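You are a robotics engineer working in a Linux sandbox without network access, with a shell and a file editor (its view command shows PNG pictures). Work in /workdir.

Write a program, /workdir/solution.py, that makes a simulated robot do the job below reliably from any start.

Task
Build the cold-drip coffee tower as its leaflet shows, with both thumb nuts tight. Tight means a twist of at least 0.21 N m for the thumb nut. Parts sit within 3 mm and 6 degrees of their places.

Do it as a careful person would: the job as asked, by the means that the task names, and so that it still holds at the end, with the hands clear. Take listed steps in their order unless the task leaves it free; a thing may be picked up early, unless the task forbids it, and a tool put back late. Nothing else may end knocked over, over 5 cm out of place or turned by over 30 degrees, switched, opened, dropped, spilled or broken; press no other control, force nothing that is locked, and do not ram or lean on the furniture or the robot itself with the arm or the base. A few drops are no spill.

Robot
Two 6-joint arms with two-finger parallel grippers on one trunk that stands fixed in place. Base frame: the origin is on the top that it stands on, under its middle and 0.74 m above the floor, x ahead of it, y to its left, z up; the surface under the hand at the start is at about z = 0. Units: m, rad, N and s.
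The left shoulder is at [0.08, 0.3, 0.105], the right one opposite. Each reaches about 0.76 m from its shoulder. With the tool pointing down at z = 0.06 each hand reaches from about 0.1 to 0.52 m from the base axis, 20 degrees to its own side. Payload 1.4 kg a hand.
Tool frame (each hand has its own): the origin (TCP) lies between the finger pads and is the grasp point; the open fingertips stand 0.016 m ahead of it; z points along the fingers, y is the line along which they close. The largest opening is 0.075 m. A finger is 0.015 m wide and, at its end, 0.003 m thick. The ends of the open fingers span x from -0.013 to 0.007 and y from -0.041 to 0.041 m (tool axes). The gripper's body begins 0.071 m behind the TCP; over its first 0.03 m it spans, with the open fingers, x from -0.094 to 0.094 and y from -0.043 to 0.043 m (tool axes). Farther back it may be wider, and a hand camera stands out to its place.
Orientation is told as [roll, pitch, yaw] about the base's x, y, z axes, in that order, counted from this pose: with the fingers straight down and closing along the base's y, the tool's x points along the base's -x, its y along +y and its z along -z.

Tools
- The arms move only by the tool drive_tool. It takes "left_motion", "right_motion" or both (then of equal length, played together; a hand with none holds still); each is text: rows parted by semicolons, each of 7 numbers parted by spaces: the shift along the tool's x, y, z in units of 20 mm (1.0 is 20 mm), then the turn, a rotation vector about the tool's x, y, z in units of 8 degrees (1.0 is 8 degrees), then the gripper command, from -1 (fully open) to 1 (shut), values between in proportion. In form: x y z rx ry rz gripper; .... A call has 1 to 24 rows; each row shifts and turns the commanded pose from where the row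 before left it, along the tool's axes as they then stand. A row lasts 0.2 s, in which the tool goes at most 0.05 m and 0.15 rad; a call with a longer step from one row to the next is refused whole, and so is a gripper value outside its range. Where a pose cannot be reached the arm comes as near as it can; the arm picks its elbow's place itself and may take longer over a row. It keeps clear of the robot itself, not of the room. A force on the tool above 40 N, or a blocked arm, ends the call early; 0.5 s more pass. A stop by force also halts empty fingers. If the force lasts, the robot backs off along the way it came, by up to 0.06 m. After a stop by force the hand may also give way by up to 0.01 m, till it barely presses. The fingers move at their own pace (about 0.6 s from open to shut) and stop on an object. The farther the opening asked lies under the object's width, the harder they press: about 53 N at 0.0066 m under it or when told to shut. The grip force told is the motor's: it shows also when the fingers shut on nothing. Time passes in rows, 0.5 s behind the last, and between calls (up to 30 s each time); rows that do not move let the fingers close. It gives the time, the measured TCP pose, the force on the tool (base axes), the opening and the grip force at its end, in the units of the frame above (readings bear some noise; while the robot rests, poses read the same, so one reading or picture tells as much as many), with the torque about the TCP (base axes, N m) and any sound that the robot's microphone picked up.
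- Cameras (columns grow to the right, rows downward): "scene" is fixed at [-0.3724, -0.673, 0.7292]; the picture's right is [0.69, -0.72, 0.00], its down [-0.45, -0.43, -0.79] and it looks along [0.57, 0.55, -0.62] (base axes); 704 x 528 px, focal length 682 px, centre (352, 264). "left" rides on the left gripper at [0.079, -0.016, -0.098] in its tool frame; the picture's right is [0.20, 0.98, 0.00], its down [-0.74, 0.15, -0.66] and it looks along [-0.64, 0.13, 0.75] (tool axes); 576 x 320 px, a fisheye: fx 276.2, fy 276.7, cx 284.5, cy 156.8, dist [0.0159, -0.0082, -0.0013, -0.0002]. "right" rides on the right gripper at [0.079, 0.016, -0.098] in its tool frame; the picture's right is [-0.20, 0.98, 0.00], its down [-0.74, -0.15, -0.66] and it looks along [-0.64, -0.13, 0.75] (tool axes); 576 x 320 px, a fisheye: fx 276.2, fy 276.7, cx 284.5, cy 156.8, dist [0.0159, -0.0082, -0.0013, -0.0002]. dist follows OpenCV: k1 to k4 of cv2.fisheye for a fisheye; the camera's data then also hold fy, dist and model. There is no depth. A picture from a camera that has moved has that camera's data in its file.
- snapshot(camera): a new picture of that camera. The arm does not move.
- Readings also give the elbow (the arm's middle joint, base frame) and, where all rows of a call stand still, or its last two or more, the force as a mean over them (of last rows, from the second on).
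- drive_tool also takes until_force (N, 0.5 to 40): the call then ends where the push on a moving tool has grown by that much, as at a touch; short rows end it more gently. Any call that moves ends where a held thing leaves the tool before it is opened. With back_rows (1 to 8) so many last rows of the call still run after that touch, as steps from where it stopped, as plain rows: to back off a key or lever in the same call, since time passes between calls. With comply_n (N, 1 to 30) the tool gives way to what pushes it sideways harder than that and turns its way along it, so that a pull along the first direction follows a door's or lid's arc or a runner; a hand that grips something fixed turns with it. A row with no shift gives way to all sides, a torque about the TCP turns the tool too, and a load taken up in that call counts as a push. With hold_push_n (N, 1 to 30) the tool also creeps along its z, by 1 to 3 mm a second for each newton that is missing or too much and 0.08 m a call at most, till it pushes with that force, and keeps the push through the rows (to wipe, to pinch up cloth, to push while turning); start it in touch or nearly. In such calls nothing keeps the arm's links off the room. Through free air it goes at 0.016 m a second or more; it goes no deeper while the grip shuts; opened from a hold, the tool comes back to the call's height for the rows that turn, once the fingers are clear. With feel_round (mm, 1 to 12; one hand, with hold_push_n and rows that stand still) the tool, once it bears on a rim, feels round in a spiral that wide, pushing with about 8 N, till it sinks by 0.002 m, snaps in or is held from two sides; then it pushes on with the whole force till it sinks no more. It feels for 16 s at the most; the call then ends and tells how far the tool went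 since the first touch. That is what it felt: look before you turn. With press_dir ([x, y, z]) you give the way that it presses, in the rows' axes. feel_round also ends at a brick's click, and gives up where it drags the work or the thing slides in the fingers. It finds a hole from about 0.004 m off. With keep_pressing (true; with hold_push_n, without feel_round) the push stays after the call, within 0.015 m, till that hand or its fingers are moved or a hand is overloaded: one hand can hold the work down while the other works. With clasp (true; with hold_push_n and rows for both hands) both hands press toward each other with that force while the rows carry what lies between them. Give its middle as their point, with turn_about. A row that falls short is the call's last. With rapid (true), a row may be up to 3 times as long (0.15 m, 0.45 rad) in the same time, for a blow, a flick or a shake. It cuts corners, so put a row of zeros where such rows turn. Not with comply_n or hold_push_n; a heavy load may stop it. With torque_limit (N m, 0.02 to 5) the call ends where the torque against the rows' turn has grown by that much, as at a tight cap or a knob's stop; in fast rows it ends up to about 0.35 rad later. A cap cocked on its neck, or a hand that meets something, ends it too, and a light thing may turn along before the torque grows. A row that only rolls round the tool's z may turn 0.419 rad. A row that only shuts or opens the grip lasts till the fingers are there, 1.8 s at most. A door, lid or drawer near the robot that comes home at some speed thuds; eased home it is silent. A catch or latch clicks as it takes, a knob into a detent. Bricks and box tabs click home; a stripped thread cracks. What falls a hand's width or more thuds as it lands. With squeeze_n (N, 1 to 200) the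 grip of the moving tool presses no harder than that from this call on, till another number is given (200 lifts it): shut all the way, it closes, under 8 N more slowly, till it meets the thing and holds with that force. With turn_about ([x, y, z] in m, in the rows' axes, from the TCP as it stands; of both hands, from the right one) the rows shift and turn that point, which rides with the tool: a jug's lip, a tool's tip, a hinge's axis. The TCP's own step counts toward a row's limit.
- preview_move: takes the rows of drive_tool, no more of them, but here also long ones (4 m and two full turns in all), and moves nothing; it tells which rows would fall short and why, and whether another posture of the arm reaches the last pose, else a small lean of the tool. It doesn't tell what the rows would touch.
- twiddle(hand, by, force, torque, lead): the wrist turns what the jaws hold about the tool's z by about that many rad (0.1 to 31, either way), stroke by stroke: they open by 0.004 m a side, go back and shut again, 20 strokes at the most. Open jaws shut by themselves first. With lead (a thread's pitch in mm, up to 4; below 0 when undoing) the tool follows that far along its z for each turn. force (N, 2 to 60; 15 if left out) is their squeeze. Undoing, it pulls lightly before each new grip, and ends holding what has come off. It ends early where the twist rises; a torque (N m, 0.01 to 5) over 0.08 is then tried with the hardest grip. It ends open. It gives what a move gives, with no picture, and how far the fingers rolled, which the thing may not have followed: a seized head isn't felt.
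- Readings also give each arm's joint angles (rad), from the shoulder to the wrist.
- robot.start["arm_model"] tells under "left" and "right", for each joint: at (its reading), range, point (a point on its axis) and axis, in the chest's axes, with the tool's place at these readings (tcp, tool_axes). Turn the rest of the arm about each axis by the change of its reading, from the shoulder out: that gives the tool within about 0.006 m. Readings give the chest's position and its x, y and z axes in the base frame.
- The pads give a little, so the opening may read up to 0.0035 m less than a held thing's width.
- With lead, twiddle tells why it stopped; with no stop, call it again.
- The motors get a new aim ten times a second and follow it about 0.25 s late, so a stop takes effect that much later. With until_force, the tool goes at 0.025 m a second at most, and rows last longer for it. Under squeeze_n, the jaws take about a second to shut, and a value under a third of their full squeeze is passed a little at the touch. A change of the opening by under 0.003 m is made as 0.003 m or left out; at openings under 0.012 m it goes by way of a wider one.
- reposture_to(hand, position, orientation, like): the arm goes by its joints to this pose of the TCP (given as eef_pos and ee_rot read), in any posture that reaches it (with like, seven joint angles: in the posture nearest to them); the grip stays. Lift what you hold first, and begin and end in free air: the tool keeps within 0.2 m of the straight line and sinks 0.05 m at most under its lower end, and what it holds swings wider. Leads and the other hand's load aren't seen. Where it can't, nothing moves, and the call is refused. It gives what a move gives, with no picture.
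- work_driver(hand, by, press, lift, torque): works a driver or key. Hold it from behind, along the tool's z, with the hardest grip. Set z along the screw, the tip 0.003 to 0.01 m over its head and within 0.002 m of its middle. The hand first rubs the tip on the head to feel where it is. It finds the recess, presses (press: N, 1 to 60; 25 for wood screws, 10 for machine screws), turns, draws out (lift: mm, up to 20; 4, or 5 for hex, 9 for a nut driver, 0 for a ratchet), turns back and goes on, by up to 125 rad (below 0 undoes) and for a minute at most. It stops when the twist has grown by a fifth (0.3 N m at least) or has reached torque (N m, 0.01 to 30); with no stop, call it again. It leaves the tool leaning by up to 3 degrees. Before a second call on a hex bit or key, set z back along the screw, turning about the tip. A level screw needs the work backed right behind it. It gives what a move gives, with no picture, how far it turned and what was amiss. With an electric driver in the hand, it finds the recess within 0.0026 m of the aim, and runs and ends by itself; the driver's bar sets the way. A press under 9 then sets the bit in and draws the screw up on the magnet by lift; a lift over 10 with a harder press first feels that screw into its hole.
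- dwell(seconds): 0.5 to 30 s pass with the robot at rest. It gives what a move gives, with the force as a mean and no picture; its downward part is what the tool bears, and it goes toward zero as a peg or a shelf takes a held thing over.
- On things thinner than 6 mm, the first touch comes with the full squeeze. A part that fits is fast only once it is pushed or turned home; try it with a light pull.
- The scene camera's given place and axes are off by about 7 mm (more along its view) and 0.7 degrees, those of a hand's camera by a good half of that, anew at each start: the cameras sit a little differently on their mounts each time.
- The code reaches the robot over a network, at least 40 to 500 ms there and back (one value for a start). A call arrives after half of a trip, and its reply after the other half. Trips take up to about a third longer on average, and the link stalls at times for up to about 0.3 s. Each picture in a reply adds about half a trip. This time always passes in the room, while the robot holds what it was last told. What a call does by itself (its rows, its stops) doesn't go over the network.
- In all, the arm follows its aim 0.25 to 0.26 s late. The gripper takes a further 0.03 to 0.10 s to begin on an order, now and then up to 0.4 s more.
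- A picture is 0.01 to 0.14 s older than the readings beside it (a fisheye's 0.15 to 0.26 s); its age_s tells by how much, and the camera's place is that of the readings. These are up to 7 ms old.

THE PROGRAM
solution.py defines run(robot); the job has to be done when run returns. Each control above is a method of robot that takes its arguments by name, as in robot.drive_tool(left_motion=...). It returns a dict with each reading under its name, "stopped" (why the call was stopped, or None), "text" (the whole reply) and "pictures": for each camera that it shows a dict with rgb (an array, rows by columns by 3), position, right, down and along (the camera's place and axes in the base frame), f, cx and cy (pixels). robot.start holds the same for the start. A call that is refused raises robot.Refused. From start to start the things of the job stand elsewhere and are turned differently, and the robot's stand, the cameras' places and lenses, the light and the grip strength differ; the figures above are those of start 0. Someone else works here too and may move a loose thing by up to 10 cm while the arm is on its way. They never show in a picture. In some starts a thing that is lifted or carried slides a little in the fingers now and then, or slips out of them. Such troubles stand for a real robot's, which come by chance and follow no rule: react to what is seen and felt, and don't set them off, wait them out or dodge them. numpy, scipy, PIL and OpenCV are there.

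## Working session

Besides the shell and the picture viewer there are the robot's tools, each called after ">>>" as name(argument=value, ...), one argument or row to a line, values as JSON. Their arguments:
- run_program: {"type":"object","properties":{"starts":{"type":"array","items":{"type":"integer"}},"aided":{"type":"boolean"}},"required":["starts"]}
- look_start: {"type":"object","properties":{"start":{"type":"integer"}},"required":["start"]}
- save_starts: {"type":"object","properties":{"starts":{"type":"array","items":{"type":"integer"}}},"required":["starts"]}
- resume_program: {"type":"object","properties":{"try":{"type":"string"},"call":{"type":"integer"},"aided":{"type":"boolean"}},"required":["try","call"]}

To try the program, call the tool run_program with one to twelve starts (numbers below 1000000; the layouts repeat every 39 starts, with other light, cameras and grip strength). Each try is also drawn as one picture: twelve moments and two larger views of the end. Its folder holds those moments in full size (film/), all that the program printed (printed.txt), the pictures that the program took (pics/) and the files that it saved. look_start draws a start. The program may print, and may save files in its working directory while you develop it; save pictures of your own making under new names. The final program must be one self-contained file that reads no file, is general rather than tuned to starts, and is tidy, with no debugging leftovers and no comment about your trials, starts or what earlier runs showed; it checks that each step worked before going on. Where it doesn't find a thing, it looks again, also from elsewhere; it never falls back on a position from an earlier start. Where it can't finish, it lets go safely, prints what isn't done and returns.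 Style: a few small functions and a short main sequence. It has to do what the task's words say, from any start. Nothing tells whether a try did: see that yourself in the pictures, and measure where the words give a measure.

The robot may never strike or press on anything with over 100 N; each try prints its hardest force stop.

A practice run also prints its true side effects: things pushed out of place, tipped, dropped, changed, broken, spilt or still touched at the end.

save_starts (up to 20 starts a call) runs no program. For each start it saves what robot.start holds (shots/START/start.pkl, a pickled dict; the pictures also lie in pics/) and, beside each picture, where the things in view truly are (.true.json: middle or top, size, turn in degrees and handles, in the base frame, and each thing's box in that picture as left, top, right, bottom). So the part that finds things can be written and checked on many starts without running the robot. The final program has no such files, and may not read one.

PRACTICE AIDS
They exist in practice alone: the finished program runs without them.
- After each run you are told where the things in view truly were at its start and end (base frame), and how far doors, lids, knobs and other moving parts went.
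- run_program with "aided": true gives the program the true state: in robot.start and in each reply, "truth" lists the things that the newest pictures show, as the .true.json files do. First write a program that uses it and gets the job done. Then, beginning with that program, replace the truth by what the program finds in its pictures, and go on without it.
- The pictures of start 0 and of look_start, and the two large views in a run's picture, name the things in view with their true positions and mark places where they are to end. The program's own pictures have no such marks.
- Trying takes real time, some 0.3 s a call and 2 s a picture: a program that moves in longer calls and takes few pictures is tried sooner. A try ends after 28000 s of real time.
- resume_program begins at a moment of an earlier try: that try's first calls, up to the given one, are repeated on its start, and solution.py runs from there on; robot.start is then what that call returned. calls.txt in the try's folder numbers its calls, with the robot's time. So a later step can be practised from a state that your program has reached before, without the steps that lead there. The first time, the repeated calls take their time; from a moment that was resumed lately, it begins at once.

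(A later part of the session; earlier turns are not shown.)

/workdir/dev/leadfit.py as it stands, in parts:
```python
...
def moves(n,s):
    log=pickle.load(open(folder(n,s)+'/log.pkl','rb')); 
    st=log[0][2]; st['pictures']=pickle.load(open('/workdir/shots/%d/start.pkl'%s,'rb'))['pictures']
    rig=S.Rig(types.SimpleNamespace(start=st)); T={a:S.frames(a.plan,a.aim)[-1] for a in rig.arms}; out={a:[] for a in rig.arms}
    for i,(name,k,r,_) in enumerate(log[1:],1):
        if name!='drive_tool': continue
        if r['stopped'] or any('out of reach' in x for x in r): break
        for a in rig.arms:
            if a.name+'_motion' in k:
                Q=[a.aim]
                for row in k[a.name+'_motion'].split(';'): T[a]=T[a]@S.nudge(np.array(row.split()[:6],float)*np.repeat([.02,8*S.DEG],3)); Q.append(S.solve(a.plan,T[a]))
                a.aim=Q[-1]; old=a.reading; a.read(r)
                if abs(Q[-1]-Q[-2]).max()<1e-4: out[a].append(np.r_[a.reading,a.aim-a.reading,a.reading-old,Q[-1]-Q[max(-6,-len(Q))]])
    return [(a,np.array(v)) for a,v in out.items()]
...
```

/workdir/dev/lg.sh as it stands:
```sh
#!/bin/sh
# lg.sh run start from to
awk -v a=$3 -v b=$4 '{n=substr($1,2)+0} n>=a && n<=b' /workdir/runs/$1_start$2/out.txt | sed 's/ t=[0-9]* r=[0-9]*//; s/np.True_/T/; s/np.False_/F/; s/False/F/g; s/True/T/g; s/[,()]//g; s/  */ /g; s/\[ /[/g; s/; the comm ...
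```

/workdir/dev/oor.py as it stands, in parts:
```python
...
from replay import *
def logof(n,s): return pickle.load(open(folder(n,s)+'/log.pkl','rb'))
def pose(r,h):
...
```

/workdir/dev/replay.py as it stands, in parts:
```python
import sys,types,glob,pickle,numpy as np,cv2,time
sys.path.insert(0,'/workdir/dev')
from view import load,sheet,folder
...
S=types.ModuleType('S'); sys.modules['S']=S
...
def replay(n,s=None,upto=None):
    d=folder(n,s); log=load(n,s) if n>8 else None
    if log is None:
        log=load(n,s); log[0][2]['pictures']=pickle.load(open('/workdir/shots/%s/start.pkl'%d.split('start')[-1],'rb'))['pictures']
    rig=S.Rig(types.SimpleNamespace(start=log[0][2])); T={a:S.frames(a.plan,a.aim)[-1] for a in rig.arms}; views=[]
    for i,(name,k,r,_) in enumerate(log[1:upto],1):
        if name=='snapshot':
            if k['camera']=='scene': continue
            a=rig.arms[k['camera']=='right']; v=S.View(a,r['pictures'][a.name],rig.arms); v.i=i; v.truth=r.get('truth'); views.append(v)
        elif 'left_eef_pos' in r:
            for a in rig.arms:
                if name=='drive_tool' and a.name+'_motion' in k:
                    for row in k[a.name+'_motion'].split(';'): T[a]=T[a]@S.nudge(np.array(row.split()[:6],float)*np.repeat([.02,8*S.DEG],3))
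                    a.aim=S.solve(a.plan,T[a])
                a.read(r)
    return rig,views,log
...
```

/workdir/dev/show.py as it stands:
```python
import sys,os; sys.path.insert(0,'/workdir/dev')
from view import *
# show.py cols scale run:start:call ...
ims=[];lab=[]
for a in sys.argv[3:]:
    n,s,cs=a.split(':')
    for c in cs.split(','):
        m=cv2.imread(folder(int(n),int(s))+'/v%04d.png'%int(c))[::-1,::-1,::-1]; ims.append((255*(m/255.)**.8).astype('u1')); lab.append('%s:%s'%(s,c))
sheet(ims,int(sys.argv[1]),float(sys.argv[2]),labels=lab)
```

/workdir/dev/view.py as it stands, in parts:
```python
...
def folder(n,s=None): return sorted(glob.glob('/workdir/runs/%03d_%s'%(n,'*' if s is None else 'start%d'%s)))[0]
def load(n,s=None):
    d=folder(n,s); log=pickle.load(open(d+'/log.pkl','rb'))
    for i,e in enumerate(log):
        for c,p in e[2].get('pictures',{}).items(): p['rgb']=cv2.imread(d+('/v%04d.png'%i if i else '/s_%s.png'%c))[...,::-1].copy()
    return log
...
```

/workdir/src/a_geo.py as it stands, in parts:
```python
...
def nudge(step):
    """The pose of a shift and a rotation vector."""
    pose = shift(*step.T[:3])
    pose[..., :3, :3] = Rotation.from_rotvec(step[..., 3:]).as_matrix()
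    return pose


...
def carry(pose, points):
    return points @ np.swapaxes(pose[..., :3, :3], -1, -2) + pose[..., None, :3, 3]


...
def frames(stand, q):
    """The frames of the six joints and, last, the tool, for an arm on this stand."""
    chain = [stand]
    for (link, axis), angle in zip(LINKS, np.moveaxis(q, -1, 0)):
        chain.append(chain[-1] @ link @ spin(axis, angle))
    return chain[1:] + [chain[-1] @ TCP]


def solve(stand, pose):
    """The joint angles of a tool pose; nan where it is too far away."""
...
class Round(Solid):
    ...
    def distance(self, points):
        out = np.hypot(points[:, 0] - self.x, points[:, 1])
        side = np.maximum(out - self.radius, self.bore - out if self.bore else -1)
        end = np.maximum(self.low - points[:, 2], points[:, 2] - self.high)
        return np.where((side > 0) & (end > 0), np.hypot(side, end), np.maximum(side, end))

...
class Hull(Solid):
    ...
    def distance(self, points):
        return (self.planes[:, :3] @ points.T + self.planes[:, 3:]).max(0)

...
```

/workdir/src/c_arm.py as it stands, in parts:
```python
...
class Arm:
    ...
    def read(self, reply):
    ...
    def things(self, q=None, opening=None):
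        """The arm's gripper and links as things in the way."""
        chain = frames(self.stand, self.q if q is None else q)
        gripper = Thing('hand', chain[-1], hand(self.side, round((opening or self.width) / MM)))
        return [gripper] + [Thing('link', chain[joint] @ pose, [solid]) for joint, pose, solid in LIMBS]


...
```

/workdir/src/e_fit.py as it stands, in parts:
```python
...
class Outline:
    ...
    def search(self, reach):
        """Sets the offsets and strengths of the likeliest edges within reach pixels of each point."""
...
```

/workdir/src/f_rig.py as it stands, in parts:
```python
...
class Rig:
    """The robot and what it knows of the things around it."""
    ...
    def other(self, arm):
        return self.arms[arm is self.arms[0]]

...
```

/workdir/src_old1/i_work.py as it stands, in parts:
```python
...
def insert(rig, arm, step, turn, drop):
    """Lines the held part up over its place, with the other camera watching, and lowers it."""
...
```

View /tmp/m.png

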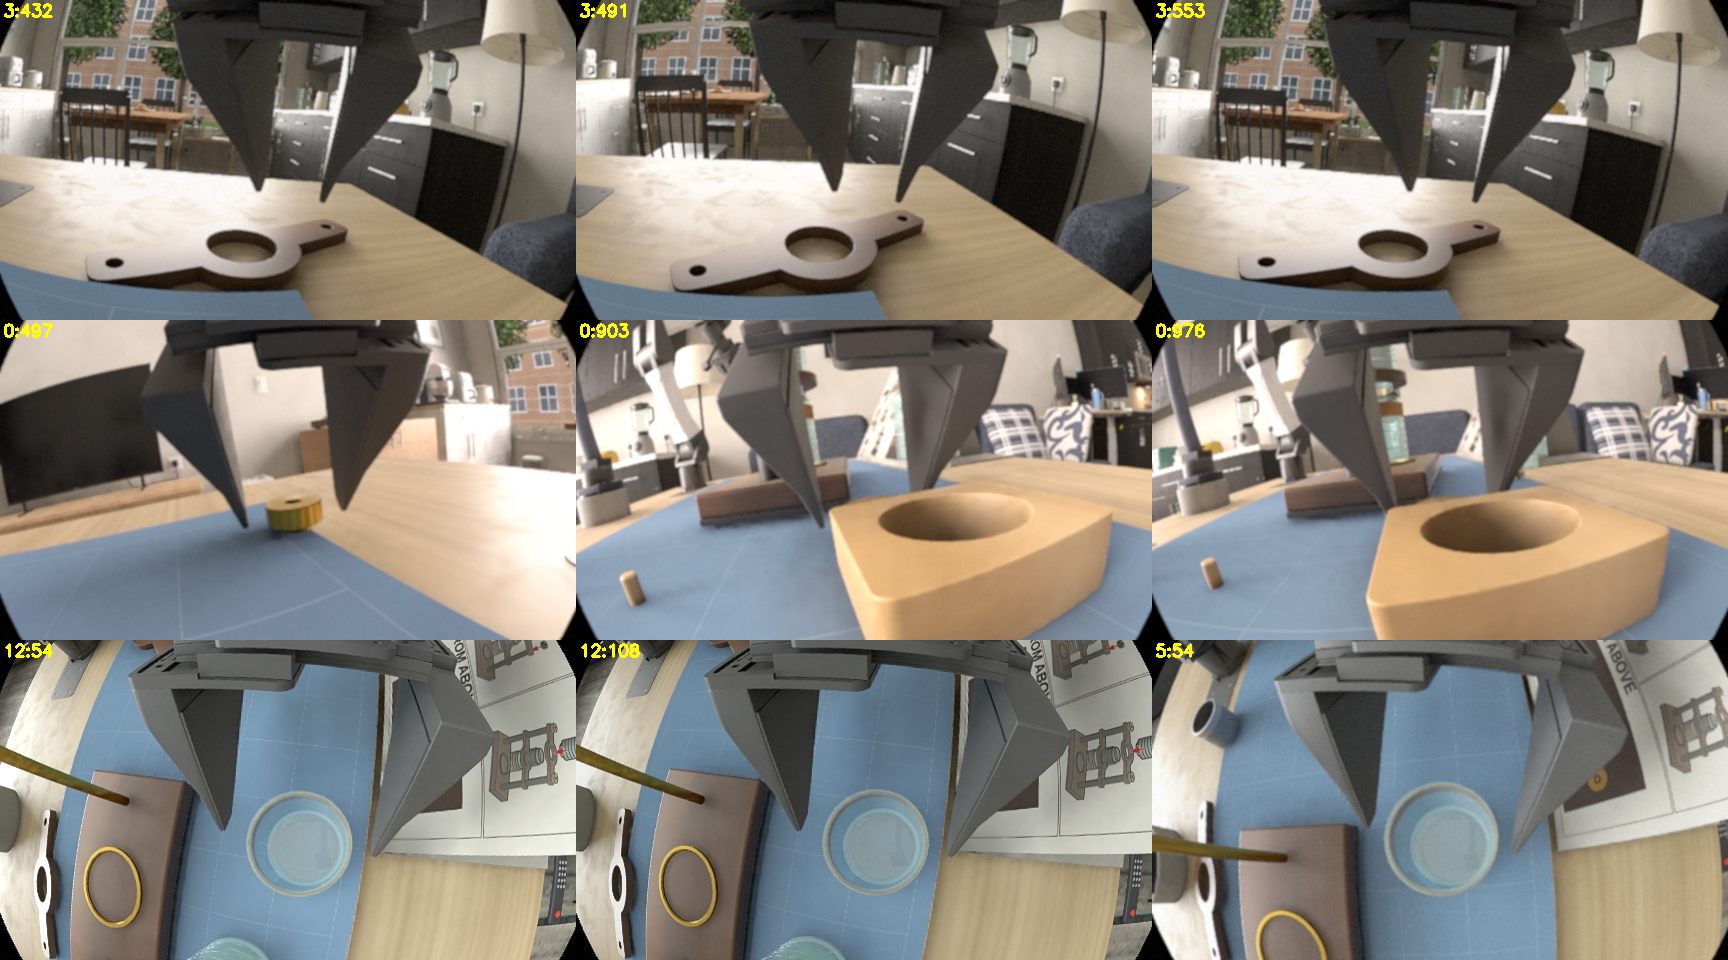

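```bash
cd /workdir; cat > dev/seat.py <<'E'
import sys,re,numpy as np
for s in sys.argv[2:]:
    rows=[]
    def flush():
        if len(rows)<5: return
        rel=[r['ny']-r['by'] for r in rows]; k=next((i for i,r in enumerate(rows) if r['firm']),len(rows)-1)
        out=[]
        for i in range(max(k-2,0),min(k+int(13),len(rows)-1)):
            r=rows[i]; out.append('%s%d%s n%d b%d M%.2f'%('*'*r['firm'],r['turn'],'!%s'%r['row'] if r['stop'] else '',(rel[i]-rel[i+1]+40)%360-40,(r['by']-rows[i+1]['by']+90)%180-90,r['M'][2]))
        print(s,head,' | '.join(out))
    row=''
    for l in open('/workdir/runs/%s_start%s/out.txt'%(sys.argv[1],s)):
        if 'SWEEP' in l: flush(); rows=[]; head=l.split('SWEEP')[1].strip()
        m=re.search(r'stopped in row (\d+)',l)
        if m: row=m[1]
        m=re.search(r'STROKE (\S+) \((\w+),\) \(\S+ (\S+)\) .* M (\[.*?\]) before: nut \[(.*?)\] (\S+) base \[(.*?)\] (\S+)',l)
        if m: rows.append(dict(turn=int(m[1]),stop=m[2]=='True',firm='True' in m[3],M=eval(m[4]),ny=float(m[6]),by=float(m[8]),row=row))
    flush()
E
python3 dev/seat.py 016 12 11 35 5 0 9; grep -h '#' runs/016_start*/out.txt | sed 's/^.*# //; s/row [0-9]*/row N/' | sort | uniq -c | sort -rn | head -20
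```

```text
    399 drive_tool ['stopped in row N (right hand): the torque grew by the amount asked; the commanded pose is now the measured one']
     48 drive_tool ['stopped in row N (left hand): the torque grew by the amount asked; the commanded pose is now the measured one']
     19 reposture_to ['the right forearm leant on something, up to 6 N']
     14 drive_tool ['the left forearm leant on something, up to 4 N']
     12 drive_tool ['stopped in row N (left hand): the held thing left the tool; the commanded pose is now the measured one']
      9 reposture_to ['the right forearm leant on something, up to 7 N']
      8 drive_tool ['right hand out of reach, approached as far as the arm can: row N (row 10: the arm would meet the other arm; short by 0.001 m and 0.122 rad)', 'the right forearm leant on something, up to 7 N']
      8 drive_tool ['right hand out of reach, approached as far as the arm can: row N (row 10: the arm would meet the other arm; short by 0.001 m and 0.122 rad)', 'the right forearm leant on something, up to 6 N']
      6 drive_tool ['the left forearm leant on something, up to 5 N']
      6 drive_tool ['stopped in row N (right hand): the held thing left the tool; the commanded pose is now the measured one']
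      4 drive_tool ['right hand out of reach, approached as far as the arm can: row N (row 1: the arm would meet the other arm; short by 0.021 m and 0.052 rad)']
      4 drive_tool ['right hand out of reach, approached as far as the arm can: row N (row 10: the arm would meet the other arm; short by 0.001 m and 0.122 rad)', 'the right forearm leant on something, up to 5 N']
      3 reposture_to ['the right forearm leant on something, up to 5 N']
      2 drive_tool ['right hand out of reach, approached as far as the arm can: row N (row 9: the arm would meet the other arm; short by 0.001 m and 0.105 rad)', 'the right forearm leant on something, up to 6 N']
      2 drive_tool ['right hand out of reach, approached as far as the arm can: row N (row 1: the arm would meet the other arm; short by 0.022 m and 0.07 rad)']
      2 drive_tool ['right hand out of reach, approached as far as the arm can: row N (row 1: the arm would meet the other arm; short by 0.012 m and 0.035 rad)']
      2 drive_tool ['right hand out of reach, approached as far as the arm can: row N (row 1: the arm would meet the other arm; short by 0.011 m and 0.035 rad)']
      2 drive_tool ['right hand out of reach, approached as far as the arm can: row N (row 1: the arm would meet the other arm; short by 0.005 m and 0.017 rad)']
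      2 drive_tool ['right hand out of reach, approached as far as the arm can: row N (row 10: the arm would meet the other arm; short by 0.001 m and 0.105 rad)', 'the right forearm leant on something, up to 6 N']
      2 drive_tool ['left hand out of reach, approached as far as the arm can: row N (row 1: the arm would meet the other arm; short by 0.013 m and 0.017 rad)']
```

```bash
cd /workdir; grep -h STROKE runs/016_start12/out.txt | head -2; grep -c 'leant' runs/016_start*/out.txt; for s in 0 1 2 3 5 9 11 12 17 22 35; do grep -B1 -m1 'leant' runs/016_start$s/out.txt | cut -c1-220 | sed "s/^/$s /"; done;  grep -h '#' runs/016_start*/out.txt | grep -v 'torque grew\|out of reach\|leant\|left the tool' | cut -c1-200 | head -20
```

```text
[588 t=1040 r=2486]   STROKE 106 (False,) (False,) z 212.72 w 0.0255 13.0 F [1.9, -4.8, -3.2] M [-0.06, 0.09, 0.08] before: nut [0.3, -0.085, 0.23] 100.0 base [0.3, -0.01, 0.12] -90.0 0
[594 t=1055 r=2547]   STROKE 106 (False,) (False,) z 212.42 w 0.0255 13.7 F [-0.5, -3.5, -0.6] M [-0.11, 0.06, 0.1] before: nut [0.3, -0.085, 0.23] 12.0 base [0.3, -0.01, 0.12] -90.0 0
runs/016_start0/out.txt:2
runs/016_start1/out.txt:0
runs/016_start11/out.txt:0
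runs/016_start12/out.txt:0
runs/016_start17/out.txt:0
runs/016_start2/out.txt:0
runs/016_start22/out.txt:87
runs/016_start3/out.txt:0
runs/016_start35/out.txt:1
runs/016_start5/out.txt:2
runs/016_start9/out.txt:0
0 [140 t=290 r=952] TAKE tube left cost 2.6 at [-4.4894 -3.767  66.6294] t 65
0 [143 t=304 r=970]    # drive_tool ['left hand out of reach, approached as far as the arm can: row 10 (row 10: the arm would meet the other arm; short by 0.01 m and 0.035 rad)', 'the right forearm leant on something, up t
5 [148 t=278 r=909]  ENTER tube drop 0.0
5 [149 t=283 r=921]    # drive_tool ['the left forearm leant on something, up to 11 N']
22 [673 t=1329 r=4298]   grip r 0.0 -> 26.9 15.2
22 [674 t=1332 r=4311]    # drive_tool ['right hand out of reach, approached as far as the arm can: row 10 (row 10: the arm would meet the other arm; short by 0.001 m and 0.122 rad)', 'the right forearm leant on something, 
35 [960 t=1883 r=6448]  SWEEP 76 left t 65
35 [962 t=1886 r=6451]    # drive_tool ['left hand out of reach, approached as far as the arm can: row 2 (row 2: the arm would meet the other arm; short by 0.007 m and 0.017 rad)', 'the left wrist leant on something, up to 
```

```bash
cd /workdir; sed -i 's/STROKE (\\S+) \\((\\w+),\\) \\(\\S+ (\\S+)\\) /STROKE (\\S+) \\((\\w+),\\) \\((\\S+),\\) /' dev/seat.py; python3 dev/seat.py 016 12 11 35 5 0 9; grep -h 'leant' runs/016_start{0,5,35}/out.txt | cut -c1-330;  dev/lg.sh 016 5 140 156 170
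```

```text
12 107 right t 60 106 n90 b0 M0.12 | 106 n18 b0 M0.09 | *34 n37 b0 M0.13 | *35 n32 b0 M0.10 | *33 n6 b0 M0.24 | *19!15 n8 b0 M0.02 | *29!20 n2 b0 M0.12 | *33 n1 b0 M0.55 | *32!22 n1 b0 M0.11 | *33 n0 b1 M0.47 | *33 n1 b0 M0.38 | *33 n1 b0 M0.38 | *34 n0 b0 M0.25 | *1!4 n0 b0 M-0.20 | *34 n0 b0 M0.31
12 111 left t 65 112 n79 b0 M0.08 | 112 n11 b0 M0.18 | *22!16 n8 b0 M0.02 | *31!22 n1 b0 M0.05 | *33!23 n1 b0 M0.04 | *33 n0 b0 M0.46 | *34 n1 b0 M0.33 | *34 n1 b0 M0.29 | *34 n1 b0 M0.29 | *34 n0 b0 M0.35 | *2!4 n1 b0 M-0.05 | *34 n1 b0 M0.11 | *34 n0 b0 M0.11 | *34 n1 b0 M0.02 | *1!4 n0 b0 M-0.02
11 116 right t 65 117 n103 b0 M0.10 | 117 n39 b0 M0.09 | *35 n28 b0 M0.14 | *34 n1 b0 M0.35 | *19!15 n13 b0 M0.07 | *33!24 n-1 b1 M0.20
11 56 right t 75 50!3 n30 b0 M0.11 | *34 n49 b0 M0.09 | 52 n54 b0 M0.10 | 53 n47 b0 M0.09 | 53 n45 b0 M0.11 | 53 n46 b-2 M0.11 | 52 n45 b-1 M0.09 | 52 n46 b-1 M0.10 | 53 n45 b-1 M0.12 | 53 n47 b-3 M0.13 | 52 n47 b0 M0.15 | 54 n43 b-1 M0.16 | 53 n44 b-2 M0.15 | 53 n47 b-3 M0.13
11 66 right t 75 63 n45 b-1 M0.17 | 63 n46 b-2 M0.15
11 66 right t 65 64 n37 b0 M0.10 | 60!10 n37 b-1 M0.00 | *37 n51 b0 M0.12 | 68 n65 b0 M0.12 | 68 n68 b0 M0.11 | 68 n68 b0 M0.13 | 68 n67 b0 M0.11 | 68 n68 b0 M0.13 | 68 n68 b-1 M0.13 | 68 n67 b0 M0.13 | 68 n67 b0 M0.13 | 68 n67 b0 M0.12 | 68 n67 b0 M0.13 | 68 n20 b0 M0.16 | 68 n3 b0 M0.21
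35 86 right t 65 86 n86 b0 M0.15 | 86 n30 b0 M0.13 | *34 n13 b0 M0.20 | *34 n11 b0 M0.17 | *34 n12 b2 M0.08 | *33 n0 b0 M0.52 | *14!12 n0 b1 M-0.18 | *34 n1 b1 M0.29 | *33 n1 b0 M0.27 | *33 n2 b1 M0.33 | *33 n0 b1 M0.38 | *19!14 n1 b1 M-0.22 | *33 n2 b3 M0.31 | *32 n0 b2 M0.45 | *33 n1 b0 M0.43
35 76 right t 65 *29!21 n0 b3 M0.03 | *31!22 n1 b0 M-0.10 | *34 n1 b0 M0.40 | *34 n0 b0 M0.30 | *34 n1 b0 M0.33 | *34 n0 b0 M0.22 | *34 n1 b0 M0.21 | *34 n1 b0 M0.08 | *34 n0 b0 M-0.05 | *34 n1 b0 M0.01 | *34 n0 b0 M-0.02 | *34 n1 b0 M0.05 | *34 n0 b0 M0.05
35 76 left t 65 *17!12 n0 b-2 M0.07 | *35!23 n1 b-2 M0.00 | *35!24 n0 b-2 M-0.01 | *35!24 n0 b-2 M0.02 | *35!24 n17 b0 M0.00 | *34 n0 b0 M0.38
35 116 left t 65 116 n90 b0 M0.08 | 117 n17 b0 M0.09 | *34 n35 b0 M0.04 | *34 n45 b0 M0.08 | *34 n45 b0 M0.10 | *35 n35 b0 M0.14 | *33 n3 b0 M0.26 | *30!21 n5 b0 M-0.09 | *33 n1 b0 M0.40 | *1!4 n2 b0 M0.08 | *34 n1 b0 M0.25 | *1!4 n0 b0 M-0.13
5 86 right t 65 86 n89 b0 M0.08 | 85 n37 b0 M0.12 | *34 n2 b0 M0.24 | *33 n1 b0 M0.21 | *33 n0 b0 M0.19 | *33 n1 b0 M0.24 | *33 n1 b0 M0.19 | *34 n1 b0 M0.25 | *34 n1 b0 M0.11 | *34 n0 b0 M-0.01 | *34 n1 b0 M-0.03 | *34 n0 b0 M-0.04 | *34 n1 b0 M-0.04 | *34 n1 b0 M-0.02 | *34 n0 b0 M0.02
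5 107 left t 60 107 n92 b0 M0.14 | 107 n31 b0 M0.11 | *34 n30 b0 M0.10 | *34 n16 b0 M0.16 | *15!11 n10 b0 M0.07 | *33 n1 b0 M0.34 | *33 n-1 b1 M0.37 | *34 n1 b0 M0.40 | *26!18 n1 b0 M0.02 | *33 n1 b0 M0.36 | *23!16 n1 b0 M0.14 | *33 n0 b0 M0.44 | *23!16 n1 b0 M0.14 | *26!18 n1 b0 M0.01 | *33 n0 b0 M0.38
5 112 left t 60 *34 n0 b0 M0.18 | *34 n0 b0 M0.00 | *34 n1 b0 M-0.02 | *34 n0 b0 M0.00 | *34 n0 b0 M0.07 | *34 n1 b0 M-0.07 | *35 n0 b0 M-0.20 | *34 n0 b0 M-0.01 | *34 n1 b0 M-0.04 | *34 n0 b0 M-0.01 | *34 n1 b0 M0.01 | *34 n0 b0 M0.04 | *2!4 n0 b0 M0.16
0 116 left t 65 117 n89 b0 M0.10 | 116 n29 b0 M0.12 | *34 n25 b0 M0.08 | *34 n32 b0 M0.20 | *34 n4 b0 M0.20 | *26!19 n6 b0 M0.06 | *33 n1 b0 M0.41 | *34 n1 b0 M0.36 | *33 n0 b0 M0.29 | *1!4 n1 b0 M-0.03 | *33 n1 b0 M0.20 | *33 n0 b0 M0.19 | *34 n1 b0 M0.17 | *1!4 n0 b0 M0.14 | *34 n1 b0 M0.19
0 96 right t 70 96 n0 b0 M0.23 | 96 n14 b0 M0.18 | *17!14 n4 b1 M0.09 | *33 n0 b1 M0.33 | *33 n1 b2 M0.34 | *33 n2 b1 M0.38 | *33 n0 b0 M0.34 | *22!16 n0 b1 M-0.09 | *25!17 n0 b0 M0.12 | *24!17 n1 b0 M-0.04 | *24!16 n-1 b1 M0.13 | *24!17 n0 b0 M0.00 | *25!17 n1 b0 M0.09 | *27!18 n0 b0 M0.15 | *25!17 n0 b1 M-0.01
9 116 right t 70 116 n90 b0 M0.11 | 116 n26 b0 M0.10 | *34 n26 b0 M0.20 | *33 n1 b0 M0.40 | *34 n1 b0 M0.28 | *34 n1 b0 M0.25 | *34 n1 b0 M0.15 | *34 n0 b0 M0.11 | *34 n0 b1 M0.14 | *35 n1 b0 M-0.05 | *35 n1 b0 M-0.11 | *35 n1 b0 M-0.07 | *35 n1 b0 M-0.04 | *34 n2 b0 M0.00 | *34 n1 b0 M0.04
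9 81 left t 65 80 n90 b0 M0.16 | 80 n32 b0 M0.11 | *33 n33 b0 M0.09 | *33 n24 b0 M0.13 | *33 n44 b0 M0.14 | *34 n22 b0 M0.17 | *33 n7 b0 M0.27 | *34!24 n1 b0 M0.02 | *34 n0 b1 M0.31 | *34 n1 b0 M0.28 | *34 n1 b0 M0.32 | *34 n1 b0 M0.44 | *34 n2 b0 M0.45 | *33 n1 b0 M0.51 | *34 n1 b0 M0.35
9 81 left t 75 *35 n0 b0 M0.08 | *35 n1 b0 M0.06 | *35 n0 b0 M0.06 | *35 n0 b0 M-0.08 | *35 n1 b0 M-0.20 | *35 n0 b0 M-0.21 | *35 n1 b0 M0.01 | *35 n0 b0 M-0.03 | *35 n1 b3 M-0.02 | *27!21 n1 b0 M0.01 | *34 n1 b0 M0.03 | *34 n1 b2 M0.06 | *34 n1 b0 M0.12
[143 t=304 r=970]    # drive_tool ['left hand out of reach, approached as far as the arm can: row 10 (row 10: the arm would meet the other arm; short by 0.01 m and 0.035 rad)', 'the right forearm leant on something, up to 4 N']
[146 t=311 r=982]    # drive_tool ['the left forearm leant on something, up to 10 N']
[149 t=283 r=921]    # drive_tool ['the left forearm leant on something, up to 11 N']
[1349 t=2553 r=9014]    # drive_tool ['the left forearm leant on something, up to 9 N']
[962 t=1886 r=6451]    # drive_tool ['left hand out of reach, approached as far as the arm can: row 2 (row 2: the arm would meet the other arm; short by 0.007 m and 0.017 rad)', 'the left wrist leant on something, up to 5 N']
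[140] look l tube 37/0.70 err[5.8 1.1 1. ] tilt 0.2/0
[141] slide miss [-1.3 -0.4 -0.7] F [-1.1 1.5 2.3]
[141] creep 0 miss [[-1.3 -0.4 -0.7]]
[142] look l tube 47/0.65 err[5.8 1.2 1.1] tilt 0.3/0
[143] slide miss [-0.9 0.4 -1.5] F [-1.4 4.9 0.4]
[144] creep 1 miss [[-0.4 -0.9 -0.5]]
[145] look l tube 99/0.83 err[5.8 1.2 1.1] tilt 0.2/0
[146] grip l 0.0 -> 17.0 57.6
[147] slide miss [0.7 0.5 -2.2] F [-1.5 0.4 -3.8]
[148] look l tube 59/0.70 err[5.1 1. 1.6] tilt 1.1/0
[148] held off plan [-0.1 0.2 -1.1 -0.1 1.1 0.2]
[148] ENTER tube drop 0.0
[149] # drive_tool ['the left forearm leant on something up to 11 N']
[153] look lr tube 154/0.61 err[5.7 2.2 2.1] tilt 2.1/2 | at [-80.5 -0.8 241.5] lean [1.8 1.3] | base 112/0.70 err[5. 1.7 1.3] tilt 0.2/0 yaw 90.2/-90.0
[154] slide miss [-0.2 -1.3 -4.8] F [-0.6 -4.8 3.3]
```

```bash
cd /workdir; export OMP_NUM_THREADS=1 OPENBLAS_NUM_THREADS=1; cat > dev/leant.py <<'E'
import sys; sys.path.insert(0,'/workdir/dev')
from replay import *
for s in map(int,sys.argv[2:]):
    log=pickle.load(open(folder(int(sys.argv[1]),s)+'/log.pkl','rb')); st=pickle.load(open('/workdir/shots/%d/start.pkl'%(s%39),'rb')); rig=S.Rig(types.SimpleNamespace(start=st)); n=0
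    for i,(name,k,r,_) in enumerate(log):
        if 'left_eef_pos' not in r: continue
        T={a:S.frames(a.plan,a.reading)[-1] for a in rig.arms}; Q={a:a.reading for a in rig.arms}
        for a in rig.arms: a.read(r)
        if 'leant' in r.get('text','') and name=='drive_tool' and n<3:
            n+=1; a=rig.arms['right_motion' in k]; o=rig.other(a); best={}
            for row in k[a.name+'_motion'].split(';'):
                T[a]=T[a]@S.nudge(np.array(row.split()[:6],float)*np.repeat([.02,8*S.DEG],3)); q=S.solve(a.plan,T[a])
                if not np.isfinite(q).all(): continue
                for j,t in enumerate(a.things(q)):
                    P=S.carry(t.pose,t.points)
                    for m,u in enumerate(o.things(Q[o])+[rig.mast]+rig.fixed[2:]+a.things(q)[1:2]):
                        if m==9 and j in(1,2,3) or m in(7,8) and j==1: continue
                        best[j,m]=min(best.get((j,m),9),u.distance(P).min())
            print(s,i,a.name,[l for l in r['text'].split('\n') if 'leant' in l],[(k,round(v*1e3)) for k,v in sorted(best.items(),key=lambda x:x[1])[:4]],Q[a].round(2),a.reading.round(2),'other',Q[o].round(2))
E
python3 dev/leant.py 16 0 5 35 22
```

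```text
0 143 left ['the right forearm leant on something, up to 4 N'] [((0, 1), 21), ((4, 2), 21), ((0, 2), 25), ((5, 2), 25)] [-0.91  0.76  0.8   1.2   0.27  0.61] [-1.43  0.38  0.81  0.94 -0.41 -0.15] other [-1.1  -0.45  1.47  1.35  0.02 -0.05]
0 146 left ['the left forearm leant on something, up to 10 N'] [((4, 1), 34), ((4, 2), 34), ((5, 2), 39), ((5, 1), 41)] [-1.43  0.38  0.82  0.94 -0.42 -0.15] [-1.41  0.45  1.46  0.15 -0.37 -0.18] other [-1.1  -0.45  1.47  1.35  0.01 -0.05]
5 149 left ['the left forearm leant on something, up to 11 N'] [((5, 2), 18), ((5, 1), 18), ((4, 2), 22), ((4, 1), 26)] [-1.51  0.41  1.8  -0.19 -0.67 -0.37] [-1.42  0.26  1.12  0.8  -1.02 -0.64] other [-1.11 -0.46  1.49  1.34  0.02 -0.01]
5 1349 left ['the left forearm leant on something, up to 9 N'] [((5, 2), 44), ((5, 1), 44), ((4, 2), 46), ((4, 1), 47)] [-1.48 -0.02  0.97  0.95 -0.35 -0.57] [-1.42  0.4   1.21  1.22 -0.61 -0.72] other [-1.11 -0.46  1.5   1.33  0.   -0.02]
35 962 left ['the left wrist leant on something, up to 5 N'] [((4, 2), 14), ((5, 2), 15), ((4, 3), 19), ((5, 3), 20)] [-1.42  0.58  0.78  1.05 -0.96 -0.81] [-1.43  0.58  0.79  1.05 -0.97 -0.81] other [-1.07 -0.46  1.51  1.23  0.    0.02]
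22 674 right ['the right forearm leant on something, up to 6 N'] [((5, 2), 5), ((5, 3), 5), ((4, 3), 12), ((4, 2), 14)] [ 1.28  0.42  0.89  1.27 -0.37 -0.75] [1.47 0.31 1.1  1.06 0.36 0.24] other [ 1.12 -0.44  1.49  1.35 -0.    0.03]
22 689 right ['the right forearm leant on something, up to 4 N'] [((5, 3), 11), ((5, 2), 11), ((4, 3), 22), ((4, 2), 24)] [ 1.27  0.45  0.85  1.3  -0.39 -0.75] [1.47 0.31 1.11 1.05 0.37 0.24] other [ 1.12 -0.44  1.48  1.35 -0.    0.03]
22 705 right ['the right forearm leant on something, up to 6 N'] [((5, 3), 4), ((5, 2), 4), ((4, 3), 13), ((4, 2), 14)] [ 1.27  0.44  0.85  1.3  -0.39 -0.75] [1.47 0.31 1.11 1.04 0.36 0.25] other [ 1.12 -0.44  1.48  1.34 -0.    0.04]
```

```bash
cd /workdir; export OMP_NUM_THREADS=1 OPENBLAS_NUM_THREADS=1; python3 dev/layouts.py; python3 dev/show.py 2 1 16:0:145,147 16:5:148,152 2>&1 | tail -1
```

```text
TypeError: 'NoneType' object is not subscriptable
```

View /tmp/a.png

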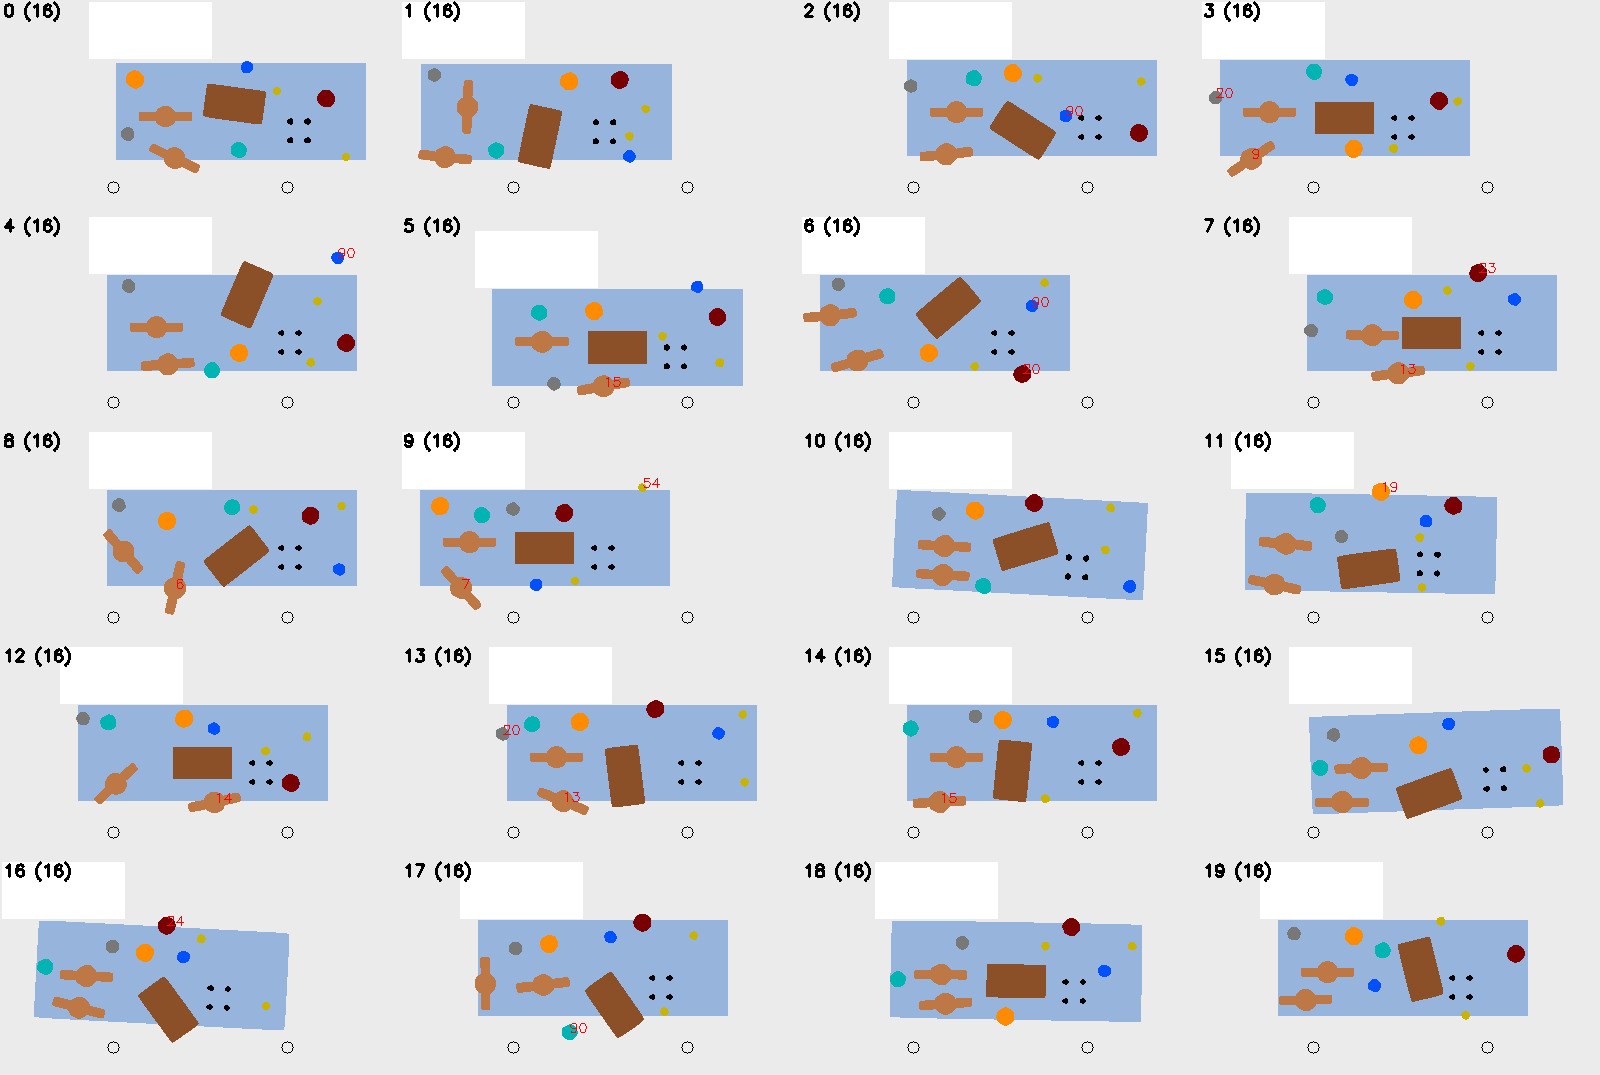

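```bash
cd /workdir; dev/lg.sh 016 12 188 196 150; echo; dev/lg.sh 016 17 72 82 150; echo; dev/lg.sh 016 9 1462 1480 260; echo; dev/lg.sh 016 0 1715 1730 420;  dev/lg.sh 016 17 1222 1230 420
```

```text
[188] slide miss [-0.8 -0.1 1.4] F [-0.4 -1.0 3.7]
[190] look lr carafe 178/0.67 err[6.4 -2.2 -0.1] tilt 1.3/0 | at [0.2 2.1 25.2] lean [-0.2 -1.3] | base 523/0.72 err[5.7 -2.2 0.2] tilt 0.1/0 yaw 89.7
[190] ENTERED T
[190] RELEASE off [-2.0 0.6 0.2 0.4 1.3 0.1]
[191] grip l 75.0 -> 75.0 0.0
[192] slide miss [-2.2 1.3 0.6] F [-0.1 1.4 -2.8]
[194] look lr carafe 215/0.75 err[6.4 -2.2 0.2] tilt 0.7/0 | at [-0.5 1.6 25.4] lean [0.7 -0.3] | base 468/0.71 err[5.6 -2. 0.3] tilt 0.2/0 yaw 89.8/-
[194] DONE mount carafe setbacks 2 err[6.4 -2.2 0.2] tilt 0.7/0 [-0.5 1.6 25.4]
[194] CHECKPOINT 1 cpu 143 MB 401
[194] TAKE tube right cost 2.4 at [3.5975 3.0186 68.866 ] t 60
[194] PRINT Setback at the tube: no clear way for the left arm.
[194] RECOVER 1
[195] TAKE tube left cost 2.9 at [5.0753 2.9302 72.6294] t 65

[73] look lr carafe 259/0.74 err[-2.3 -5.6 0.9] tilt 0.3/1 | at [-0.2 -0.3 30.7] lean [0.3 0.3] | base 641/0.78 err[-3.3 -5.6 0.7] tilt 0.1/0 yaw -145
[74] slide miss [0. 0.4 1.1] F [3.1 -6.3 1.6]
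[76] look lr carafe 204/0.77 err[-3. -5.9 0.5] tilt 0.9/0 | at [0.4 -1.7 25.3] lean [-0.2 1.1] | base 646/0.79 err[-3.1 -5.5 0.7] tilt 0.2/0 yaw -145.
[76] ENTERED T
[76] RELEASE off [-1.7 -0.4 0.3 -0.2 1.1 0.0]
[77] grip l 75.0 -> 74.5 0.1
[78] slide miss [-0.1 0.6 0.8] F [-1.5 1.4 -3.0]
[80] look lr carafe 271/0.76 err[-2.8 -5.6 0.7] tilt 0.8/0 | at [1.9 -1.4 25.6] lean [-0.7 0.3] | base 542/0.77 err[-2.7 -5.8 0.6] tilt 0.1/0 yaw -145
[80] DONE mount carafe setbacks 0 err[-2.8 -5.6 0.7] tilt 0.8/0 [1.9 -1.4 25.6]
[80] CHECKPOINT 1 cpu 95 MB 317
[80] TAKE tube right cost 2.1 at [-0.6865 3.8934 69.6228] t 50
[80] PRINT Setback at the tube: no clear way for the left arm.
[80] RECOVER 1
[81] TAKE tube right cost 2.5 at [0. 4.3413 69.2606] t 55

[1465] look r lid 37/0.67 err[3.1 6.4 0.3] tilt 1.3/0 | at [-0.1 -0.2 255.7] lean [-0.3 -1. ] | base 0/0.00 err[2.3 7.2 0.1] tilt 0.2/0 yaw 75.1/-105.0
[1470] look l lid 0/0.00 err[3. 6.5 0.5] tilt 1.2/0 | at [-0.1 -0.2 255.8] lean [-0.4 -1.1] | base 59/0.85 err[2.5 7. 0.2] tilt 0.1/0 yaw 75.2/-105.0
[1475] look r lid 0/0.00 err[3. 6.5 0.5] tilt 1.2/0 | at [-0.1 -0.2 255.8] lean [-0.4 -1.2] | base 112/0.81 err[2.6 6.9 0.2] tilt 0.0/0 yaw 75.2/-105.0
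[1475] REVIEW [] carafe [-0.3 1.2 0.8] m0; tube [-0.3 0. 0.4] m0; tube [0.5 -0.3 0.5] m0; shelf [0.3 -0.4 0.3] m0; grounds [0.4 -0.9 0.6] m0; strainer [0.4 0.1 0. ] m0; tube [-0.2 0.1 0.7] m0; tube [-0.3 -0.6 1.1] m0; shelf [0. -0.6 0.3] m0; nut [-0.4 -0.5 -7.
[1476] PRINT The left arm stays where it is: no clear way for the left arm.
[1478] PRINT The tower is built.

[1717] look r lid 94/0.58 err[7. 0.5 2.3] tilt 1.4/0 | at [0.8 -0.9 256.2] lean [-0.2 1.2] | base 0/0.00 err[6.3 -0.1 1.6] tilt 0.2/0 yaw -110.5/-111.0 MISS strainer 18 37/0.48
[1721] look l lid 0/0.00 err[7. 0.5 2.4] tilt 1.4/0 | at [0.8 -0.9 256.3] lean [-0.3 1.2] | base 71/0.85 err[6.5 0. 1.7] tilt 0.1/0 yaw -110.4/-111.0 MISS strainer 13 63/0.34
[1726] look r lid 0/0.00 err[7. 0.3 2.5] tilt 1.4/0 | at [0.8 -0.9 256.3] lean [-0.3 1.2] | base 64/0.76 err[6.5 -0.1 1.8] tilt 0.1/0 yaw -110.4/-111.0 MISS strainer 17 39/0.13
[1726] REVIEW [Stepkind='strainer' x=0 seat=119.5 rim=153 drop=12 within='grounds'] carafe [-0.9 -1.5 0.8] m0; tube [-0.5 0.6 0.4] m0; tube [-0. -0.4 0.6] m0; shelf [-0.2 0.4 0.3] m0; grounds [-0.1 1. 0.6] m0; strainer [0.6 0.3 0.3] m17; tube [-0.9 0.3 0.3] m0; tube [0.4 -0.4 0.5] m0; shelf [-0.2 -0.2 0.6] m0; nut [-1.1 -0.1 -7.5] m0; nut [0.1 0.2 -7.3] m0; flask [0.3 -0.9 0.5] m0; lid [0.8 -0.9 0.3] m0
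[1728] PRINT Not done: strainer.
[1226] look r lid 0/0.00 err[-3. -5.1 0.7] tilt 2.0/2 | at [0.7 0.1 256.4] lean [-0.1 0.6] | base 71/0.81 err[-4. -5.6 0. ] tilt 2.3/2 yaw -155.9/25.0
[1226] REVIEW [Stepkind='flask' x=0 seat=184.5 rim=194.5 drop=0 within=None] carafe [0.8 -0.7 0.9] m0; tube [-0.2 -0.1 0.1] m0; tube [0.2 0.1 0.8] m0; shelf [0.2 0.8 0.6] m0; grounds [1.3 -0.3 1.1] m0; strainer [1.3 -1.1 0.5] m0; tube [-0.8 -0.3 0.5] m0; tube [0.3 -0.3 0.8] m0; shelf [-0.2 -0.1 0.6] m0; nut [-1.1 0.1 -7.7] m0; nut [-0.5 0.4 -7.1] m0; flask [0.7 1.5 3.2] m0; lid [0.7 0.1 0.4] m3
[1228] PRINT Not done: flask.
```

```bash
cd /workdir; dev/lg.sh 016 2 632 650 170; echo ...; dev/lg.sh 016 2 700 718 170 | grep -v 'slide\|creep'; echo ...; dev/lg.sh 016 2 800 893 170 | grep -v 'slide\|creep' | cut -c1-150 | tail -42
```

```text
[632] # drive_tool ['stopped in row 4 left hand: the torque grew by the amount asked']
[634] grip l 41.6 -> 41.3 0.1
[634] STROKE 1 T T z 205.34 w 0.0262 35.4 F [0.9 5.4 0.4] M [0.08 0.0 -0.04] before: nut [0.299 -0.016 0.223] 39.0 base [0.259 -0.079 0.12] 57.0 0
[635] slide miss [0.1 -0.2 -0.5] F [0.9 6.7 -5.0]
[635] DONE screw nut setbacks 0 err[-4.3 -1.5 -0.1] tilt 1.0/0 [-75. 0.1 205.3]
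[635] CHECKPOINT 11 cpu 195 MB 392
[635] TAKE nut left cost 3.4 at [-3.597 -6.2301 20.0177] t 40
[636] grip l 47.6 -> 47.4 0.1
[639] look l nut 110/0.57 err[-2.5 -0.8 -0.1] tilt 0.7/0
[640] slide miss [-0.3 0.6 -3.7] F [8.3 -6.5 1.1]
[640] creep 0 miss [[-0.3 0.6 -3.7]]
[641] look l nut 120/0.52 err[-2.4 -0.9 -0.1] tilt 0.7/0
[642] slide miss [-0.8 1. 0.1] F [0.3 1.2 1.6]
[643] creep 1 miss [[0.5 -0.1 -1.1]]
[644] look l nut 150/0.38 err[-2.4 -0.7 -0. ] tilt 0.7/0
[645] grip l 0.0 -> 26.6 60.2
[646] slide miss [-1.3 1.8 -2.4] F [-9.7 7.9 -3.2]
[647] look l nut 82/0.44 err[-2.4 -0.9 -0. ] tilt 0.8/1
[647] held off plan [-0.2 0.0 -0.5 0.0 -0.3 -0.0]
[647] ENTER nut drop 0.0
[648] # drive_tool ['heard: thud' 'stopped in row 7 left hand: the held thing left the tool']
[649] PRINT Setback at the nut: stopped in row 7 left hand: the held thing left the tool.
[649] RECOVER 1
[649] LOSE nut 0 np.int6482 np.float640.43596850103972956 err[171.3 -98.5 -1.7] tilt 23.9/0
[650] grip l 16.0 -> 16.0 0.1
...
[702] look l nut 36/0.73 err[-2.7 -0.5 -0.4] tilt 0.0/0
[704] look l nut 115/0.44 err[-2.3 -0.7 -0.3] tilt 0.1/0
[708] look l nut 122/0.47 err[-2.3 -0.7 -0.1] tilt 0.1/0
[712] look l nut 152/0.39 err[-2.3 -0.8 -0.2] tilt 0.2/0
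[713] grip l 0.0 -> 25.0 59.9
[715] look l nut 109/0.58 err[-1.8 0.7 0.3] tilt 0.1/0
[715] held off plan [1.3 -0.0 -0.9 -0.1 0.2 0.1]
[715] ENTER nut drop 0.0
[716] # drive_tool ['heard: thud' 'stopped in row 7 left hand: the held thing left the tool']
[717] PRINT Setback at the nut: stopped in row 7 left hand: the held thing left the tool.
[717] RECOVER 2
[717] LOSE nut 0 np.int64109 np.float640.5828972379412289 err[59.4 -120. 30.5] tilt 13.9/0
[718] grip l 16.0 -> 16.0 0.0
...
[808] TAKE nut left cost 4.5 at [-5.5109 -4.6242 20.0177] t 40
[809] grip r 4.0 -> 2.9 0.1
[812] grip l 47.6 -> 47.7 0.1
[815] look l nut 110/0.57 err[-2.5 -1.6 -3.6] tilt 1.6/180
[817] look l nut 114/0.60 err[-2.5 -1.7 -3.7] tilt 1.3/180
[820] look l nut 137/0.48 err[-2.6 -1.8 -4. ] tilt 0.9/180
[821] grip l 0.0 -> 25.0 59.9
[823] look l nut 112/0.33 err[0. -2.2 -6.1] tilt 11.3/179
[823] held off plan [-0.8 3.2 3.2 1.7 11.3 -1.3]
[823] ENTER nut drop 0.0
[828] look lr nut 215/0.35 err[-1.5 0.8 -1.4] tilt 3.7/170 | at [72.8 -4.9 239.5] lean [2.1 -3. ] | base 28/0.59 err[-3.8 -1.6 0.5] tilt 0.2/0 yaw -12
[835] look lr nut 170/0.29 err[-1.7 0.5 -1.4] tilt 1.3/173 | at [74.1 -2.8 219.6] lean [1. 1.1] | base 11/0.60 err[-3.7 -1.5 0.4] tilt 0.2/0 yaw -122.
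[841] look lr nut 187/0.30 err[-1.4 0.5 -1.7] tilt 0.7/173 | at [74.6 0.2 217.3] lean [0.4 0.7] | base 10/0.77 err[-3.7 -1.5 0.4] tilt 0.1/0 yaw -122.
[844] look lr nut 163/0.37 err[-1. -1.4 -1.9] tilt 1.0/172 | at [74.1 0.6 216.2] lean [-0. -0.9] | base 10/0.58 err[-3.6 -1.7 0.4] tilt 0.1/0 yaw -122
[847] look lr nut 216/0.32 err[0.2 -2. -1.9] tilt 0.3/173 | at [75.2 -0.3 228.3] lean [0.2 0.3] | base 26/0.62 err[-3.6 -1.4 0.3] tilt 0.0/0 yaw -122.
[852] look lr nut 184/0.39 err[0.1 -2.1 -2.1] tilt 0.2/173 | at [74.5 -0.7 221.2] lean [0.1 0.2] | base 18/0.57 err[-3.7 -1.5 0.2] tilt 0.0/0 yaw -122
[856] look lr nut 188/0.38 err[-0.6 -1.7 -2.3] tilt 0.1/173 | at [74.8 -0. 222. ] lean [-0.1 -0. ] | base 21/0.62 err[-3.6 -1.5 0.2] tilt 0.0/0 yaw -1
[859] look lr nut 167/0.35 err[-0.5 -1.7 -2.8] tilt 1.1/172 | at [75.6 0.8 216.5] lean [-0.6 -0.8] | base 9/0.78 err[-3.7 -1.7 0. ] tilt 0.2/0 yaw -12
[862] look lr nut 221/0.32 err[-1.8 -0.1 -1.8] tilt 1.2/173 | at [73.3 -2.6 228.6] lean [0.7 1.1] | base 26/0.64 err[-3.5 -1.6 0. ] tilt 0.1/0 yaw -12
[866] look lr nut 214/0.34 err[-1.3 0. -2. ] tilt 0.3/172 | at [75.1 0.3 222.5] lean [-0.2 -0.1] | base 23/0.60 err[-3.5 -1.5 0. ] tilt 0.1/0 yaw -122
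[868] look lr nut 209/0.36 err[-1.4 -0.1 -1.8] tilt 0.3/172 | at [75.2 0.3 222.6] lean [-0.2 -0.1] | base 23/0.57 err[-3.5 -1.5 0. ] tilt 0.1/0 yaw -1
[871] look lr nut 165/0.36 err[-0.9 -2.1 -2.8] tilt 1.8/172 | at [75.6 1.6 216.6] lean [-0.8 -1.5] | base 9/0.75 err[-3.6 -1.6 0.1] tilt 0.1/0 yaw -12
[874] look lr nut 223/0.37 err[-0.5 -2.3 -2.2] tilt 1.1/174 | at [75.3 0.2 229.3] lean [0.7 0.9] | base 25/0.64 err[-3.4 -1.5 -0. ] tilt 0.1/0 yaw -12
[878] look lr nut 205/0.35 err[-0.4 -1.6 -1.5] tilt 0.1/173 | at [74.6 0. 223.1] lean [0. -0.] | base 23/0.57 err[-3.4 -1.6 -0. ] tilt 0.1/0 yaw -122.
[880] look lr nut 205/0.32 err[-0.4 -1.7 -1.8] tilt 0.3/173 | at [74.8 -0.1 222.7] lean [-0.1 -0.1] | base 23/0.50 err[-3.4 -1.6 -0. ] tilt 0.1/0 yaw 
[883] look lr nut 161/0.37 err[-0.5 -2.2 -2.2] tilt 0.9/172 | at [74.3 -0.2 216.2] lean [-0.4 -0.7] | base 8/0.75 err[-3.6 -1.8 0. ] tilt 0.1/0 yaw -1
[884] ENTERED F
[884] SET DOWN
[888] look l nut 107/0.35 err[-6.2 -3.1 0. ] tilt 90.0/97
[889] RELEASE off [0.7 -0.7 0.6 -0.4 -0.2 -0.1]
[890] grip l 47.6 -> 47.7 0.1
[893] look lr nut 37/0.76 err[-1.2 -10.5 -23. ] tilt 104.5/90
[893] PRINT Setback at the nut: the nut did not go in.
[893] RECOVER 4
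[893] PRINT Setback at the nut: no way to take the nut.
[893] RECOVER 5
[893] PRINT Setback at the nut: no way to take the nut.
[893] RECOVER 6
[893] PRINT Setback at the nut: no way to take the nut.
[893] RECOVER 7
[893] PRINT Setback at the nut: no way to take the nut.
[893] PRINT Giving up: too many setbacks at the nut.
```

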